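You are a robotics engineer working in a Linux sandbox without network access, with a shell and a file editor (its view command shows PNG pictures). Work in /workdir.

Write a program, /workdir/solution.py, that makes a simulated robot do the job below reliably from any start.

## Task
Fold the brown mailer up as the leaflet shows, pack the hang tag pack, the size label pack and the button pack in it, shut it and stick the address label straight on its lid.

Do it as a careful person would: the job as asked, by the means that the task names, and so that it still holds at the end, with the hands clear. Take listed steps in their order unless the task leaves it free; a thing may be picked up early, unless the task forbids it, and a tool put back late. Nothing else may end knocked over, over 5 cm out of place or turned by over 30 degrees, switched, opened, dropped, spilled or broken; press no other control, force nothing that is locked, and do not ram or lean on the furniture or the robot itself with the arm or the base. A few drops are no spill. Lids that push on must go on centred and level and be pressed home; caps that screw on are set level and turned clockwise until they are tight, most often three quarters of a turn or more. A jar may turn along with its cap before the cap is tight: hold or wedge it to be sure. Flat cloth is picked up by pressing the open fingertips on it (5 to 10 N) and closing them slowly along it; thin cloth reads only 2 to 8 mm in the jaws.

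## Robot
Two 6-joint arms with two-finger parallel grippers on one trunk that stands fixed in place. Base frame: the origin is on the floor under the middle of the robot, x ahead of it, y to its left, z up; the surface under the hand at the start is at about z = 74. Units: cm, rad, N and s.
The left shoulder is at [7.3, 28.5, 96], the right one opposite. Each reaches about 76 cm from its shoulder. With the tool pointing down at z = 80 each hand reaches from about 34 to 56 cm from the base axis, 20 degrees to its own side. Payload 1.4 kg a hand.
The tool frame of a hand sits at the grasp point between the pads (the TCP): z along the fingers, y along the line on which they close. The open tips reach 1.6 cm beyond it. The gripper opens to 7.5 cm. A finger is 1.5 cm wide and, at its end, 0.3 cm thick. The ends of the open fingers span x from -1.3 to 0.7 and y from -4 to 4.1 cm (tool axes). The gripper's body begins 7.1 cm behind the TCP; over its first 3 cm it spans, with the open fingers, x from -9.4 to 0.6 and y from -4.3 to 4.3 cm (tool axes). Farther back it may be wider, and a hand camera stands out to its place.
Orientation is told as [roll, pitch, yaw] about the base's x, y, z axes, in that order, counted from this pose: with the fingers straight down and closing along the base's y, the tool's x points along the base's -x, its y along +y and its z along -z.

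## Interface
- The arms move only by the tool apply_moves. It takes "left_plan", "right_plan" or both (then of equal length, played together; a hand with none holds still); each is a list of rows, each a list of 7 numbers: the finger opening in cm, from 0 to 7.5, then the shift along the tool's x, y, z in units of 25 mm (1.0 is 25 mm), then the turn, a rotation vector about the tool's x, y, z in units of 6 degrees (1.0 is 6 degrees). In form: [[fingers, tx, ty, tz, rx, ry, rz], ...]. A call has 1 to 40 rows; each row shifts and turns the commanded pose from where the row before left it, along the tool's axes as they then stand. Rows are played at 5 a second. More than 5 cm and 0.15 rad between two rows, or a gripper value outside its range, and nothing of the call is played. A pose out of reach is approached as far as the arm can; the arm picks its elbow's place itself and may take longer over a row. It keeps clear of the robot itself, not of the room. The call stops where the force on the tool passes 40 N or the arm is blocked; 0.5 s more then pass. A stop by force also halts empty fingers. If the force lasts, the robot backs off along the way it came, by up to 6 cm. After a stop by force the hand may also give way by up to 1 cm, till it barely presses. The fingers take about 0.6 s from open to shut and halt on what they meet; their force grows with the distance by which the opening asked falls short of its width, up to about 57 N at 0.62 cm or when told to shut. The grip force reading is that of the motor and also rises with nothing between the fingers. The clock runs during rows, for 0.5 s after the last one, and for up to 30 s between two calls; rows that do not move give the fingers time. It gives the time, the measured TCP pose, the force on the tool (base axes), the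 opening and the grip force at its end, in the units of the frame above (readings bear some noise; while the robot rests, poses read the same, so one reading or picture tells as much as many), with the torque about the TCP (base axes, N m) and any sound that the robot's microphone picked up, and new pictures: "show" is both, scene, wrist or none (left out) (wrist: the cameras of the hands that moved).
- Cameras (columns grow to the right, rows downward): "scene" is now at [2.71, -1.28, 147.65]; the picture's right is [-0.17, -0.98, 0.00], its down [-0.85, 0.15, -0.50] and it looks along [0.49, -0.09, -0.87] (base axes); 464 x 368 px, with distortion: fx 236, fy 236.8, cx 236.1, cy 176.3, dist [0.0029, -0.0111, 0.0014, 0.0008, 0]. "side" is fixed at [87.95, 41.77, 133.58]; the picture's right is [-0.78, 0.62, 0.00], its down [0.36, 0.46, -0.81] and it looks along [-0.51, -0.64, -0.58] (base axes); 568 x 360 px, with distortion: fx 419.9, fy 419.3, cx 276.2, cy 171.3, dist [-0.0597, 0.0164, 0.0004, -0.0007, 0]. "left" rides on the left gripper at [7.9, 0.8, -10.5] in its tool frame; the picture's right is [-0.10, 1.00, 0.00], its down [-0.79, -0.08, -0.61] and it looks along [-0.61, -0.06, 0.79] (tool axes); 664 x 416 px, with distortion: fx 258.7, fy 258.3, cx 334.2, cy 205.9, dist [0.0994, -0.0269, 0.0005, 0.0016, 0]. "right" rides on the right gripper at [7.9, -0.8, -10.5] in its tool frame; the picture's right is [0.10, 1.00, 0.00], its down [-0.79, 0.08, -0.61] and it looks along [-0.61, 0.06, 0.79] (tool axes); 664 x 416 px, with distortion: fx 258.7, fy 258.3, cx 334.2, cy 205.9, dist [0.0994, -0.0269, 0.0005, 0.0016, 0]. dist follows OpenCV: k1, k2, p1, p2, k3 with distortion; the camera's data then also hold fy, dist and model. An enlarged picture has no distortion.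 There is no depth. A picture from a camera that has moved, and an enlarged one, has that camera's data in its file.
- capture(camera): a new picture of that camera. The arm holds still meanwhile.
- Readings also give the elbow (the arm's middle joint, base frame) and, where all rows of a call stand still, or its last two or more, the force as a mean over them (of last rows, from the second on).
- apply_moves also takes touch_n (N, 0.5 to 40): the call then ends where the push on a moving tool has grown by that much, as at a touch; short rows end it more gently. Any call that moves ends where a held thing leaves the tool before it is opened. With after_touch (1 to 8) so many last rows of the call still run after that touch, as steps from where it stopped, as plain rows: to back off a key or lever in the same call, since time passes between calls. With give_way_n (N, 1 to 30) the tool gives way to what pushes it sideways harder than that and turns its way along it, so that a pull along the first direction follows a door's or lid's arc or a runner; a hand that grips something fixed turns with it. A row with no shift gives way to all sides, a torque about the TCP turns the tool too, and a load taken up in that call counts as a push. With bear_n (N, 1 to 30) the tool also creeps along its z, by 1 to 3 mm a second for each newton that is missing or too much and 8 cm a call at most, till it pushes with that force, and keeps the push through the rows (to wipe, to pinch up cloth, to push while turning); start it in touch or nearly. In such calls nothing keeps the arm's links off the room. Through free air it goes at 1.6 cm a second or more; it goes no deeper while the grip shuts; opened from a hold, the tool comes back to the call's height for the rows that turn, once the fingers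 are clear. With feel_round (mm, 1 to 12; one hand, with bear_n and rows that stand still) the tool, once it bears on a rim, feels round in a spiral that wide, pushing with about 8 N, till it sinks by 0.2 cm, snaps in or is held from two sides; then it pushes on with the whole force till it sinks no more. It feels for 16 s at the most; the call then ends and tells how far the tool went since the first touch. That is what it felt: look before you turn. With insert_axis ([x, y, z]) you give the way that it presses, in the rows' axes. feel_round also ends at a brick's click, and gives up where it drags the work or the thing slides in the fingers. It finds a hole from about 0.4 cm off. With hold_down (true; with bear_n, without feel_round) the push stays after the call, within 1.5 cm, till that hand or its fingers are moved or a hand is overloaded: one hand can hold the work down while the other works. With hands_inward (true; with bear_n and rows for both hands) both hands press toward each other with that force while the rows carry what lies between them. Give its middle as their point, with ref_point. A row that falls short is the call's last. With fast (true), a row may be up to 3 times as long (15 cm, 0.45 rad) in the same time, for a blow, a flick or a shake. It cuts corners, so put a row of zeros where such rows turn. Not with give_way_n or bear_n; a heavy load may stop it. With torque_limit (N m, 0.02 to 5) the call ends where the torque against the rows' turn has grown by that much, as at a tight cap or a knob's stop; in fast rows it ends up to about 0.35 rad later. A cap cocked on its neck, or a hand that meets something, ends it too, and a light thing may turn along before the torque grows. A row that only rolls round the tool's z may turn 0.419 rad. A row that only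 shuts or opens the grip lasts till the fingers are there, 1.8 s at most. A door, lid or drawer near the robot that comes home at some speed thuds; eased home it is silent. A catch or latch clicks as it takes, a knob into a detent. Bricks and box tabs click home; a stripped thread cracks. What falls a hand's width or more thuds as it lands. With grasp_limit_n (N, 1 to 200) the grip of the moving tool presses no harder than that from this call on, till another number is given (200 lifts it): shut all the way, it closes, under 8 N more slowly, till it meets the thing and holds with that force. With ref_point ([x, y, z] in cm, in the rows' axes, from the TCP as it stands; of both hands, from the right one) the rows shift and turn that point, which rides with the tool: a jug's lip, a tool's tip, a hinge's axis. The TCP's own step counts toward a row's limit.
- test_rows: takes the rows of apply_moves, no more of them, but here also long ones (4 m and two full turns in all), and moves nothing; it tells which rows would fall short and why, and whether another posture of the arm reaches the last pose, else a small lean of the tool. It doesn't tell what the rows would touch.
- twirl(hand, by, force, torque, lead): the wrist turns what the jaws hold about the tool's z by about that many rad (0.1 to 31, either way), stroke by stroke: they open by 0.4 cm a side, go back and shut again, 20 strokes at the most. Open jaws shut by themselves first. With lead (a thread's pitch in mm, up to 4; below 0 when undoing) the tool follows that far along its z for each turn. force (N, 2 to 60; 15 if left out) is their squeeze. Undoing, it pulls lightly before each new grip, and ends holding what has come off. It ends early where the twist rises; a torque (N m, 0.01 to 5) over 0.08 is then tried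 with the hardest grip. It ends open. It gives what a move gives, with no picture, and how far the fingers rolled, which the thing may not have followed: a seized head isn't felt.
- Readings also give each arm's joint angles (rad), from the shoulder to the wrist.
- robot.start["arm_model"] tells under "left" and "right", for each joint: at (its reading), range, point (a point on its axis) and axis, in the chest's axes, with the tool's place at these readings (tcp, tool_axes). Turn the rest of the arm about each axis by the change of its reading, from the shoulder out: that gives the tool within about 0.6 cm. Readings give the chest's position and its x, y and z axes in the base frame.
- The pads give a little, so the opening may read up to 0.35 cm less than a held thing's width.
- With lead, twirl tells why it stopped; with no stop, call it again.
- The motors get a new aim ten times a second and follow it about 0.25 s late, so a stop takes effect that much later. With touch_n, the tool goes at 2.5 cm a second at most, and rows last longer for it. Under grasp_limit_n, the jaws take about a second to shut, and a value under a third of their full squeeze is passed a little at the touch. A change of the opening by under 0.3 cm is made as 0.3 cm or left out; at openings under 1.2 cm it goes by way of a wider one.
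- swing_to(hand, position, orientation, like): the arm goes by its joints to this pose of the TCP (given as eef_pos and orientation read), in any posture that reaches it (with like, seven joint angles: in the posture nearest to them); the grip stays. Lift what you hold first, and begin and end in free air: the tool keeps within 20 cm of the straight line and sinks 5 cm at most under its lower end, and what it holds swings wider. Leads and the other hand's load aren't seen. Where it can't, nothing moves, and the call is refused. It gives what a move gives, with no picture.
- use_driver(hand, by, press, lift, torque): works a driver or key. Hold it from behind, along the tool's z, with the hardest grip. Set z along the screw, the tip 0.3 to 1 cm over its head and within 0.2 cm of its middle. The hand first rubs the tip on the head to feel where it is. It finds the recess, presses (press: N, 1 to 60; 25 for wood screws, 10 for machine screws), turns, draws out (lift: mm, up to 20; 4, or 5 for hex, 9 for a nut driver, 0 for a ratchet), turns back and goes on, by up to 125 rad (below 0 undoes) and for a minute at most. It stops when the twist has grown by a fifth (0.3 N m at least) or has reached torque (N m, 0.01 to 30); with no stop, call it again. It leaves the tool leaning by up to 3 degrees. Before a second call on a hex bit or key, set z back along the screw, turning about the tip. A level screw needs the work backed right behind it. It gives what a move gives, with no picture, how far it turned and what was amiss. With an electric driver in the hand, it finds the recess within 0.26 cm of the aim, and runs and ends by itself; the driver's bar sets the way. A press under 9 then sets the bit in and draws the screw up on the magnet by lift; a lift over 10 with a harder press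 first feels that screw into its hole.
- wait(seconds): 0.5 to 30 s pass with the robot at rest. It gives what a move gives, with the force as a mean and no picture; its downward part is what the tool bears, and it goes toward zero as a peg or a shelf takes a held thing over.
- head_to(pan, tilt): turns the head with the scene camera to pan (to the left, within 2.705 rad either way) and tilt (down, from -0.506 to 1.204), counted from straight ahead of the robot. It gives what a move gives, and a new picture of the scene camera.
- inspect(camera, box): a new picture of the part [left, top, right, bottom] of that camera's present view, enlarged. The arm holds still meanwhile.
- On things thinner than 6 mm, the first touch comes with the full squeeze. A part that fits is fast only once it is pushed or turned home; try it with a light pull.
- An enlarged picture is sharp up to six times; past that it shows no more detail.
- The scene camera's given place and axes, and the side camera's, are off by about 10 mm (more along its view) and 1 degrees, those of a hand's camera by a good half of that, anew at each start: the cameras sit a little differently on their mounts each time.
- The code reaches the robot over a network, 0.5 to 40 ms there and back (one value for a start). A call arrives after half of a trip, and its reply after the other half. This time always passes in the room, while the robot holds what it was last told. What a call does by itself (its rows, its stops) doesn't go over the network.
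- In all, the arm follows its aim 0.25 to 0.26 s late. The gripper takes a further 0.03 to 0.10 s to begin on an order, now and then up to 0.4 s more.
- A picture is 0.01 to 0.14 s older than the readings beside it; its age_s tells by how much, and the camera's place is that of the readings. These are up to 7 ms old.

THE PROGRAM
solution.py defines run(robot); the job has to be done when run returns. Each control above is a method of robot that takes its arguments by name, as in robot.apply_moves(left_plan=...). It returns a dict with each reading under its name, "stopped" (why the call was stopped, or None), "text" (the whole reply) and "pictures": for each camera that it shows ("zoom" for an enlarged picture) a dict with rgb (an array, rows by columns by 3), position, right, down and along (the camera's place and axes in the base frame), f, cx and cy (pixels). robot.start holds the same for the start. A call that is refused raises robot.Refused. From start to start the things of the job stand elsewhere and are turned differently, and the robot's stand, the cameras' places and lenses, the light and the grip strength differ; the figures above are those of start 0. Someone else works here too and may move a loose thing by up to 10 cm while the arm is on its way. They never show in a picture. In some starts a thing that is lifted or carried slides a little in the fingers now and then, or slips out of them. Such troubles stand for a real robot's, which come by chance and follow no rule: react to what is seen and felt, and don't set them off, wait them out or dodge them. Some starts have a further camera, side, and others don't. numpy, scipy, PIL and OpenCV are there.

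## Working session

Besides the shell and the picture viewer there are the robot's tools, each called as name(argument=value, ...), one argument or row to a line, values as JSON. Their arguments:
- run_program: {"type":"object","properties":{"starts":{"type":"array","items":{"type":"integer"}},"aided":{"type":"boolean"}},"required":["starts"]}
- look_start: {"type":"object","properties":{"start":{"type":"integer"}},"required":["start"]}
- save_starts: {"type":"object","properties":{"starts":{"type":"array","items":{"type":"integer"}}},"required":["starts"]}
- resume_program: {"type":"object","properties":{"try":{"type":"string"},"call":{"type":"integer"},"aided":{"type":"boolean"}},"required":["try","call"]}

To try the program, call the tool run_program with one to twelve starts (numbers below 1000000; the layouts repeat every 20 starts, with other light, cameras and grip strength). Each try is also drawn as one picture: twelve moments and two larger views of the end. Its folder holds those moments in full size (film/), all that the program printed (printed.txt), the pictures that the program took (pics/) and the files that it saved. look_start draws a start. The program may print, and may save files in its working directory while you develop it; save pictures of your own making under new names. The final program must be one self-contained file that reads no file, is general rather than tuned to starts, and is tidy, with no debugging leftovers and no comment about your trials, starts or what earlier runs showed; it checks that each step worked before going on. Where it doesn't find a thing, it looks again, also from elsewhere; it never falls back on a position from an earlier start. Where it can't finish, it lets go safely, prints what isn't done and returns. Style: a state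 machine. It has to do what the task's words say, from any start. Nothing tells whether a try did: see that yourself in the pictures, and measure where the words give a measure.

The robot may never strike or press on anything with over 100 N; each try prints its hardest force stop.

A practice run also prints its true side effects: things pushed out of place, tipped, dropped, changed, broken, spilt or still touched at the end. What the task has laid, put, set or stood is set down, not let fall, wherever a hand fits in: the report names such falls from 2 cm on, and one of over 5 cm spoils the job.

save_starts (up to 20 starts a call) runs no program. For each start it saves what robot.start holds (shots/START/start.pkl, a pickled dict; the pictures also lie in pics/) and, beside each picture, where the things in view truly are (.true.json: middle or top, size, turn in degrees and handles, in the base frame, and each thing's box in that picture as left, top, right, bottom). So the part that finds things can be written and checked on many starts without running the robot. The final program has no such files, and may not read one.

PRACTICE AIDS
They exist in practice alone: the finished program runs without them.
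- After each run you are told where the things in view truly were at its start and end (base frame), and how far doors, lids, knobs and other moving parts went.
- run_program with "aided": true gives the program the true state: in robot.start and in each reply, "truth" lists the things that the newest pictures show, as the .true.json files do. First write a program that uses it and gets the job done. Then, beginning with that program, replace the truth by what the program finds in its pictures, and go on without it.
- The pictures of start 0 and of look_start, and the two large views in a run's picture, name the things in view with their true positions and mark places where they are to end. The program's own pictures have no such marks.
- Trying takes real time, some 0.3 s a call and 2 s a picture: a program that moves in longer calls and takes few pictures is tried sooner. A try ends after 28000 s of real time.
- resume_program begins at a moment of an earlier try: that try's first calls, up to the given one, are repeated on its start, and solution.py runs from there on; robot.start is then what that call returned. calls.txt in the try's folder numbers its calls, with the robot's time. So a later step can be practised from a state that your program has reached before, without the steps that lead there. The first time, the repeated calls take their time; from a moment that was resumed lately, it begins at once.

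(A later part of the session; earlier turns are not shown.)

```bash
cd /workdir && ls -la
```

```text
total 908
drwxr-xr-x  8 agent agent   4096 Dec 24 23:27 .
drwxr-xr-x 22 root  root    4096 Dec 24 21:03 ..
-rw-r--r--  1 agent agent  93153 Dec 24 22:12 Z.pkl
drwxr-xr-x  2 agent agent   4096 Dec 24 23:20 __pycache__
-rwxr-xr-x  1 agent agent    306 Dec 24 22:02 b.sh
-rw-r--r--  1 agent agent    961 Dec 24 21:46 chk.py
-rw-r--r--  1 agent agent    732 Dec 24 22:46 ck2.py
-rw-r--r--  1 agent agent   2859 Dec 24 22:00 design.py
-rw-r--r--  1 agent agent   4125 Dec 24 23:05 dev.py
-rw-r--r--  1 agent agent   1483 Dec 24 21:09 e1.py
-rw-r--r--  1 agent agent    968 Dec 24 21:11 e2.py
-rw-r--r--  1 agent agent   1365 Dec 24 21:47 e3.py
-rw-r--r--  1 agent agent    908 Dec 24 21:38 e4.py
-rw-r--r--  1 agent agent    503 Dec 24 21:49 e5.py
-rw-r--r--  1 agent agent    564 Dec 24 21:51 e6.py
-rw-r--r--  1 agent agent    738 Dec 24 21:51 gen.py
-rw-r--r--  1 agent agent   6160 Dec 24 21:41 geom.py
-rw-r--r--  1 agent agent   1143 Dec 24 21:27 kin.py
-rw-r--r--  1 agent agent   6214 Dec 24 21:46 lib.py
-rwxr-xr-x  1 agent agent     88 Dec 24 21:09 mk.sh
-rw-r--r--  1 agent agent    890 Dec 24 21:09 mon.py
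-rw-r--r--  1 agent agent    283 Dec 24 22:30 off.py
-rw-r--r--  1 agent agent 568931 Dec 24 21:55 outl.pkl
-rw-r--r--  1 agent agent  12557 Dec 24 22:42 p1_core.py
-rw-r--r--  1 agent agent  12188 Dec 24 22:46 p2_see.py
-rw-r--r--  1 agent agent   4877 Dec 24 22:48 p3_job.py
drwxr-xr-x  2 agent agent   4096 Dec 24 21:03 pics
-rw-r--r--  1 agent agent   1814 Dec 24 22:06 poses.py
drwxr-xr-x 46 agent agent   4096 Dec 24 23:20 runs
drwxr-xr-x 22 agent agent   4096 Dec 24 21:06 shots
-rw-r--r--  1 agent agent   1040 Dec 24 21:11 sil.py
-rw-r--r--  1 agent agent  42877 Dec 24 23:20 solution.py
drwxr-xr-x  3 agent agent   4096 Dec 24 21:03 start0
-rw-r--r--  1 agent agent   1052 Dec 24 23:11 t.py
-rw-r--r--  1 agent agent    340 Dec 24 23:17 t2.py
-rw-r--r--  1 agent agent   1402 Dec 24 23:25 t3.py
-rw-r--r--  1 agent agent   1225 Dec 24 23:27 t4.py
-rw-r--r--  1 agent agent    646 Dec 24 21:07 tab.py
drwxr-xr-x  2 agent agent   4096 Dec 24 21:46 v
-rw-r--r--  1 agent agent   4255 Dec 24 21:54 v0.py
-rw-r--r--  1 agent agent   3278 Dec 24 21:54 v1.py
-rw-r--r--  1 agent agent   3578 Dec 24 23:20 x.py
-rw-r--r--  1 agent agent    705 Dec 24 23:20 x1.py
-rw-r--r--  1 agent agent    705 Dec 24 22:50 x2.py
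-rw-r--r--  1 agent agent   2873 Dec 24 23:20 xl.py
```

```bash
cd /workdir && cat p1_core.py && cat p3_job.py
```

```text
"""Fold a roll-end mailer, put three packs in it, shut it and stick the address label on its lid.

Lengths are in cm and angles in degrees, except for joint angles and rotation vectors (rad).
The mailer's own frame has its origin on the table under the middle of the base, u towards the
back wall, v to the left and z up.
"""
from typing import NamedTuple

import cv2
import numpy as np
from scipy.spatial.transform import Rotation

TABLE = 74.0
SIDE = {"left": 1, "right": -1}
OTHER = {"left": "right", "right": "left"}
TIP = np.array([0.0, 0.0, 1.6])          # middle of the fingers' ends, in the tool frame
UP = np.array([0.0, 0.0, 1.0])
FREE = np.zeros(3)


class Trouble(Exception):
    """A step did not work."""


# ---------------------------------------------------------------- geometry

def vec(*x):
    return np.array(x, float)


def unit(v):
    return np.asarray(v, float) / np.linalg.norm(v)


def rot(w):
    return cv2.Rodrigues(np.asarray(w, float))[0]


def rotvec(R):
    return Rotation.from_matrix(R).as_rotvec()


def cos_sin(deg):
    return np.cos(np.radians(deg)), np.sin(np.radians(deg))


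def wrap(deg, period=360.0):
    return (deg + period / 2) % period - period / 2


def yawed(deg):
    return rot(vec(0, 0, np.radians(deg)))


def ahead(deg):
    """Leans a downward tool so that its tip leads towards +x."""
    return rot(vec(0, -np.radians(deg), 0))


def leftward(deg):
    """Leans a downward tool so that its tip leads towards +y."""
    return rot(vec(np.radians(deg), 0, 0))


def down(camera):
    """The tool pointing down, with its camera side facing this compass direction."""
    return yawed(camera) @ np.diag([1.0, -1.0, -1.0])


def slopes(f, x, step):
    """A function's value and its derivatives, by central differences."""
    return f(x), np.stack([(f(x + d) - f(x - d)) / (2 * d.sum()) for d in np.diag(step)], 1)


def robust_fit(linearised, start, spread, scales, noise=0.4):
    """Gauss-Newton with a shrinking outlier scale and a Gaussian prior round the start."""
    x = np.array(start, float)
    prior = np.diag(1 / np.asarray(spread, float) ** 2)
    for scale in scales:
        e, J = linearised(x)
        w = 1 / (1 + (e / scale) ** 2) ** 2 / max(noise, 2 * scale) ** 2
        x -= np.linalg.solve(J.T @ (J * w[:, None]) + prior, J.T @ (w * e) + prior @ (x - start))
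    return x


def through_pose(residual, pose_of, x):
    """Linearises a residual that depends on x only by way of a camera pose."""
    p, R = pose_of(x)
    e, by_pose = slopes(lambda d: residual(p + d[:3], rot(d[3:]) @ R), np.zeros(6), [0.06] * 3 + [0.002] * 3)
    moved = [pose_of(x + d) for d in np.eye(len(x)) * 1e-4]
    return e, by_pose @ np.array([np.r_[p1 - p, (R1 @ R.T)[[2, 0, 1], [1, 2, 0]]] for p1, R1 in moved]).T / 1e-4


# ---------------------------------------------------------------- arms

class Arm:
    """One arm's kinematics, with the errors between its motors' readings and its true pose.

    errors: six joint offsets, sag of elbow and wrist, scale of two wrist joints, a shift and a tilt
    of the whole arm, and the shift and turn of the hand camera on its mount.
    """
    JOINTS = [0, 1, 3, 4, 5, 6]
    STIFFNESS = vec(7000, 7500, 7500, 1400, 1100, 1100)      # N cm / rad
    SPREAD = np.r_[np.radians([1.5, 1.0, 1.0, 3.5, 3.5, 3.5, 0.12, 0.25, 0.5, 0.4]), [3.0] * 3, np.radians([1.0] * 2),
                   [0.5] * 3, np.radians([1.2] * 3)]
    USUAL = np.r_[np.radians([0, 0, 0, 0, 0, 0, 0.45, -0.25]), np.zeros(13)]

    def __init__(self, model, chest):
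        self.zero = vec(*model["at"])[self.JOINTS]
        self.limits = np.array(model["range"], float)[self.JOINTS]
        self.points = np.array(model["point"], float)[self.JOINTS] + chest
        self.axes = np.array([unit(model["axis"][j]) for j in self.JOINTS])
        self.tcp = vec(*model["tcp"]) + chest
        self.tool = Rotation.from_matrix(np.array(model["tool_axes"]).T).as_matrix()
        self.errors = np.zeros(len(self.SPREAD))

    def chain(self, q):
        """Tool place and axes, and each joint's point and axis, for an arm without errors."""
        R, t, points, axes = np.eye(3), np.zeros(3), [], []
        for point, axis, angle in zip(self.points, self.axes, q - self.zero):
            points.append(R @ point + t)
            axes.append(R @ axis)
            R = R @ rot(axis * angle)
            t = points[-1] - R @ point
        return R @ self.tcp + t, R @ self.tool, np.array(points), np.array(axes)

    def bend(self, q, errors):
        """What the true joint angles have over the motors' ones."""
        p, R, points, axes = self.chain(q)
        masses = np.array([(points[2] + points[3]) / 2, points[3], points[4], p + R @ vec(-4, 0, -11)])
        load = [np.cross(masses[j - 2:] - points[j], -UP) @ axes[j] @ vec(0.1, 0.04, 0.04, 0.08)[j - 2:] for j in (2, 3)]
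        wrist = errors[7] * load[1] + errors[8] * (q[3] - 0.6)
        return errors[:6] + vec(0, 0, errors[6] * load[0], wrist, errors[9] * (q[4] - 1.57), 0)

    def true_chain(self, q, errors):
        p, R, points, axes = self.chain(q + self.bend(q, errors) if errors.any() else q)
        tilt = rot(np.r_[errors[13:15], 0])
        shift = errors[10:13] + self.points[0] - tilt @ self.points[0]
        return tilt @ p + shift, tilt @ R, points @ tilt.T + shift, axes @ tilt.T

    def true_pose(self, q, errors=None):
        return self.true_chain(q, self.errors if errors is None else errors)[:2]

    def give_per_newton(self, q):
        """How far each joint's aim has to lead for a force at the tip."""
        p, R, points, axes = self.chain(q)
        return np.cross(axes, p + R @ TIP - points) / self.STIFFNESS[:, None]

    def solve(self, p, R, seed, errors=None):
        """Motor angles that put the true tool at a pose, and by how far they miss it (cm)."""
        best = None
        for q in (seed, vec(*seed[:3], 0.5, 1.57, 1.2), vec(*seed[:3], 0.5, 1.57, -1.2)):
            for _ in range(40):
                here, turned, points, axes = self.true_chain(q, self.errors if errors is None else errors)
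                miss = np.r_[p - here, 20 * rotvec(R @ turned.T)]
                if np.linalg.norm(miss) < 0.005:
                    return q, 0.0
                J = np.r_[np.cross(axes, here - points).T, 20 * axes.T]
                dq = np.linalg.solve(J.T @ J + np.eye(6), J.T @ miss)
                q = np.clip(q + dq / max(1, np.abs(dq).max() / 0.4), *self.limits.T)
            if best is None or np.linalg.norm(miss) < best[1] - 0.1:
                best = q, np.linalg.norm(miss)
        return best


class Stop(NamedTuple):
    """A true tool pose with the fingers' opening and the force (N) that the tip is to exert there. None keeps either."""
    p: np.ndarray
    R: np.ndarray
    g: float = None
    push: np.ndarray = FREE


class Hands:
    """Moves both tools through stops. The joints are springs: aim = where a hand should be + give, which makes its push."""

    def __init__(self, robot):
        self.robot, self.last = robot, robot.start
        self.arm = {h: Arm(robot.start["arm_model"][h], vec(*robot.start["chest position"])) for h in SIDE}
        self.opening = {h: min(7.5, self.last[h + "_grip_width"]) for h in SIDE}
        self.want, self.give, self.sent = {}, {}, {}
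        for h in SIDE:
            self.resync(h)

    def resync(self, h):
        self.want[h], self.give[h], self.sent[h] = self.joints(h), np.zeros(6), self.reading(h)

    def settle(self, h):
        """Counts on from where the hand has got to, under the strain that it now has."""
        q = self.joints(h)
        self.want[h], self.give[h] = q, self.want[h] + self.give[h] - q

    def joints(self, h):
        """The motors' angles, taken from the pose reading, which has less noise than theirs."""
        arm, read = self.arm[h], vec(*self.last[h + "_joint angles"])[Arm.JOINTS]
        q, miss = arm.solve(*self.reading(h), read, 0 * arm.errors)
        return q if miss < 0.05 else read

    def reading(self, h):
        turn = Rotation.from_euler("xyz", self.last[h + "_orientation"]).as_matrix()
        return vec(*self.last[h + "_eef_pos"]), turn @ down(180)

    def pose(self, h):
        return self.arm[h].true_pose(self.joints(h))

    def goal(self, h):
        return self.arm[h].true_pose(self.want[h])

    def width(self, h):
        return self.last[h + "_grip_width"]

    def force(self, h):
        """The force that the tip exerts, by how far the joints give."""
        q = self.joints(h)
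        return np.linalg.lstsq(self.arm[h].give_per_newton(q), self.want[h] + self.give[h] - q, rcond=None)[0]

    def reaches(self, h, p, R, margin=0.05):
        q, miss = self.arm[h].solve(p, R, self.want[h])
        return miss < 0.05 and np.abs(self.arm[h].limits - q[:, None]).min() > margin

    def solve(self, h, p, R, seed):
        q, miss = self.arm[h].solve(p, R, seed)
        if miss > 1.0:
            raise Trouble(f"the {h} hand does not reach {np.round(p, 1)}")
        return q

    def move(self, step=2.0, turn=7.0, show="none", options=None, **ways):
        """Straight lines from stop to stop; both hands' lists are played side by side."""
        ways = {h: way if isinstance(way, list) else [way] for h, way in ways.items()}
        tracks = {h: [(self.want[h], self.give[h], self.opening[h])] for h in ways}
        for stops in zip(*ways.values()):
            legs, count = {}, 1
            for h, (p, R, g, push) in zip(ways, stops):
                q, give, opening = tracks[h][-1]
                p0, R0 = self.arm[h].true_pose(q)
                more = 0 * give if push is None else self.arm[h].give_per_newton(self.arm[h].solve(p, R, q)[0]) @ push - give
                legs[h] = p0, R0, p - p0, rotvec(R0.T @ R), give, more, opening if g is None else g
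                need = max(np.linalg.norm(p - p0) / step, np.degrees(np.linalg.norm(legs[h][3])) / turn, abs(more).max() / 0.03)
                count = max(count, int(np.ceil(need - 0.05)))
            for h, (p0, R0, shift, swing, give, more, g) in legs.items():
                for k in np.arange(1, count + 1) / count:
                    tracks[h].append((self.solve(h, p0 + k * shift, R0 @ rot(k * swing), tracks[h][-1][0]), give + k * more, g))
        return self.play(tracks, show, options)

    def swing(self, show="none", **stops):
        """Goes through free air by the joints, which suits large turns of the wrist."""
        tracks = {}
        for h, (p, R, g, _) in stops.items():
            g = self.opening[h] if g is None else g
            tracks[h] = [(self.want[h], self.give[h], g), (self.solve(h, p, R, self.want[h]), np.zeros(6), g)]
        return self.play(tracks, show)

    def play(self, tracks, show="none", options=None):
        """Turns lists of (motor angles, give, opening) into rows and has them played."""
        rows = {h: [] for h in tracks}
        for i in range(1, len(next(iter(tracks.values())))):
            count = 1
            while True:
                legs = {h: self.leg(h, track[i - 1], track[i], count) for h, track in tracks.items()}
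                if all(np.linalg.norm(row[1:4]) < 1.7 and np.linalg.norm(row[4:]) < 1.4 for leg, _ in legs.values() for row in leg):
                    break
                count += 1
            for h, (leg, end) in legs.items():
                rows[h] += leg
                self.sent[h], (self.want[h], self.give[h], self.opening[h]) = end, tracks[h][i]
        count = len(next(iter(rows.values())))
        for i in range(0, count, 40):
            plans = {h + "_plan": rows[h][i:i + 40] for h in rows}
            self.last = self.robot.apply_moves(show=show if i + 40 >= count else "none", **plans, **(options or {}))
            if self.last["stopped"]:
                for h in SIDE:
                    self.resync(h)
                break
        return self.last

    def leg(self, h, start, end, count):
        rows, (p0, R0) = [], self.sent[h]
        q0, q1 = start[0] + start[1], end[0] + end[1]
        for k in np.arange(1, count + 1) / count:
            p, R = self.arm[h].chain(q0 + k * (q1 - q0))[:2]
            rows.append(np.r_[end[2], R0.T @ (p - p0) / 2.5, np.degrees(rotvec(R0.T @ R)) / 6].tolist())
            p0, R0 = p, R
        return rows, (p0, R0)

    def rest(self, h, g=None, rows=2, show="none", options=None):
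        """Stands still, to work the fingers or to let the arm settle."""
        return self.play({h: [(self.want[h], self.give[h], self.opening[h] if g is None else g)] * (rows + 1)}, show, options)

# ---------------------------------------------------------------- the job

# Looks at the flat blank that calibrate the left hand: tip u, v, z, lean ahead, lean leftward, camera side.
CALIBRATION_LOOKS = [
    (-4, -2, 14, 15, -45, 240), (0, 4, 16, -20, -45, 240), (-6, -3, 10, 0, 5, 220), (0, 4, 10, 35, 15, 220),
    (0, 9, 12, 5, -45, 150), (-4, 6, 13, 40, -20, 130), (-7, 6, 13, 15, 10, 90), (10, 7, 11, 35, -15, 70),
    (3, 9, 15, 35, -10, 60), (-1, 9, 13, 0, -30, 50)]


def tool(h, forward, inward, camera):
    """A tool attitude told for the left hand, mirrored for the right one; inward leans the tip towards the other hand."""
    s = SIDE[h]
    return ahead(forward) @ leftward(-s * inward) @ down(s * camera)


def pointing(h, compass, dip, roll):
    """The same for a tool that points to a compass direction and dips below the horizon; at roll 0 its camera is on top."""
    s = SIDE[h]
    return yawed(s * compass) @ ahead(90 - dip) @ down(s * roll)


class Job:
    def __init__(self, robot):
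        self.robot = robot
        self.hands = Hands(robot)
        self.white = {}                      # each camera's tint of the table
        self.head_errors = np.zeros(6)
        self.mount = {}
        self.centre, self.yaw = None, 0.0    # the mailer's frame
        self.folds = {name: 0.0 for name in PANELS}

    # ---- frames

    def world(self, point):
        return self.centre + np.asarray(point, float) @ yawed(self.yaw).T

    def local(self, point):
        return (point - self.centre) @ yawed(self.yaw)

    def at(self, point, R, g=None, part=TIP, push=FREE):
        """The stop that puts a part of the tool at a point, all in the mailer's frame."""
        B = yawed(self.yaw)
        return Stop(self.world(point) - B @ R @ part, B @ R, g, None if push is None else B @ push)

    def where(self, h, part=TIP):
        p, R = self.hands.pose(h)
        return self.local(p + R @ part)

    def on(self, panel, point, folds=None):
        """A point of the flat blank as the folds carry it, and the direction in which its panel's inner face looks."""
        R, t = panel_frames({**self.folds, **(folds or {})})[panel]
        return R @ point + t, R[:, 2]

    # ---- looking

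    def head_view(self, picture):
        view = View(picture, self.white.get("scene"))
        self.white["scene"] = view.white
        view.p, view.R = head_pose(view, self.head_errors)
        return view

    def overview(self):
        self.hands.last = self.robot.head_to(pan=0.0, tilt=1.05)
        return self.head_view(self.hands.last["pictures"]["scene"])

    def close_up(self, overview, points, border=4):
        pixels = overview.pixels(np.asarray(points))
        low, high = pixels.min(0) - border, pixels.max(0) + border
        half = max((high - low) / overview.size).clip(1 / 6, 1) * overview.size / 2
        middle = np.clip((low + high) / 2, half, overview.size - half)
        box = [int(x) for x in np.r_[middle - half, middle + half]]
        return self.head_view(self.robot.inspect(camera="scene", box=box)["pictures"]["zoom"])

    def park(self, *hs):
        """Takes hands up and out of the head camera's view of the mailer."""
        hs = hs or SIDE
        low = {h: self.hands.goal(h) for h in hs if self.hands.goal(h)[0][2] < TABLE + 14}
        if low:
            self.hands.move(step=3, **{h: Stop(vec(p[0], p[1], TABLE + 15), R) for h, (p, R) in low.items()})
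        self.hands.swing(**{h: Stop(vec(28, 29 * SIDE[h], TABLE + 24), down(180)) for h in hs})

    def find_blank(self, with_head=False):
        overview = self.overview()
        self.centre, self.yaw, share = search_blank(overview)
        if share < 0.5:
            raise Trouble("the flat mailer is not in view")
        corners = [(u, v, 0) for *_, outline in PANELS.values() for u, v in outline]
        view = self.close_up(overview, self.world(corners))
        self.centre, self.yaw, errors, share = fit_blank(view, self.centre, self.yaw, with_head)
        self.head_errors += errors
        return share

    def calibrate_hand(self, h):
        hands, shots = self.hands, []
        for u, v, z, forward, sideways, camera in CALIBRATION_LOOKS:
            R = tool(h, forward, -sideways, camera)
            hands.swing(**{h: Stop(self.centre + vec(u, v * SIDE[h], z) - R @ TIP, R, 7.5)})
            shots.append((hands.rest(h, show="wrist")["pictures"][h], hands.joints(h)))
        whites = np.array([View(picture).white for picture, _ in shots])
        self.white[h] = np.median(whites, 0)
        shots = [(View(picture, self.white[h]), q) for picture, q in shots]
        p, R = hands.reading(h)
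        self.mount[h] = R.T @ (shots[-1][0].p - p), R.T @ shots[-1][0].R
        hands.arm[h].errors, share = fit_arm(hands.arm[h], shots, self.mount[h], hands.width(h), self.centre, self.yaw)
        self.park(h)
        return share
```

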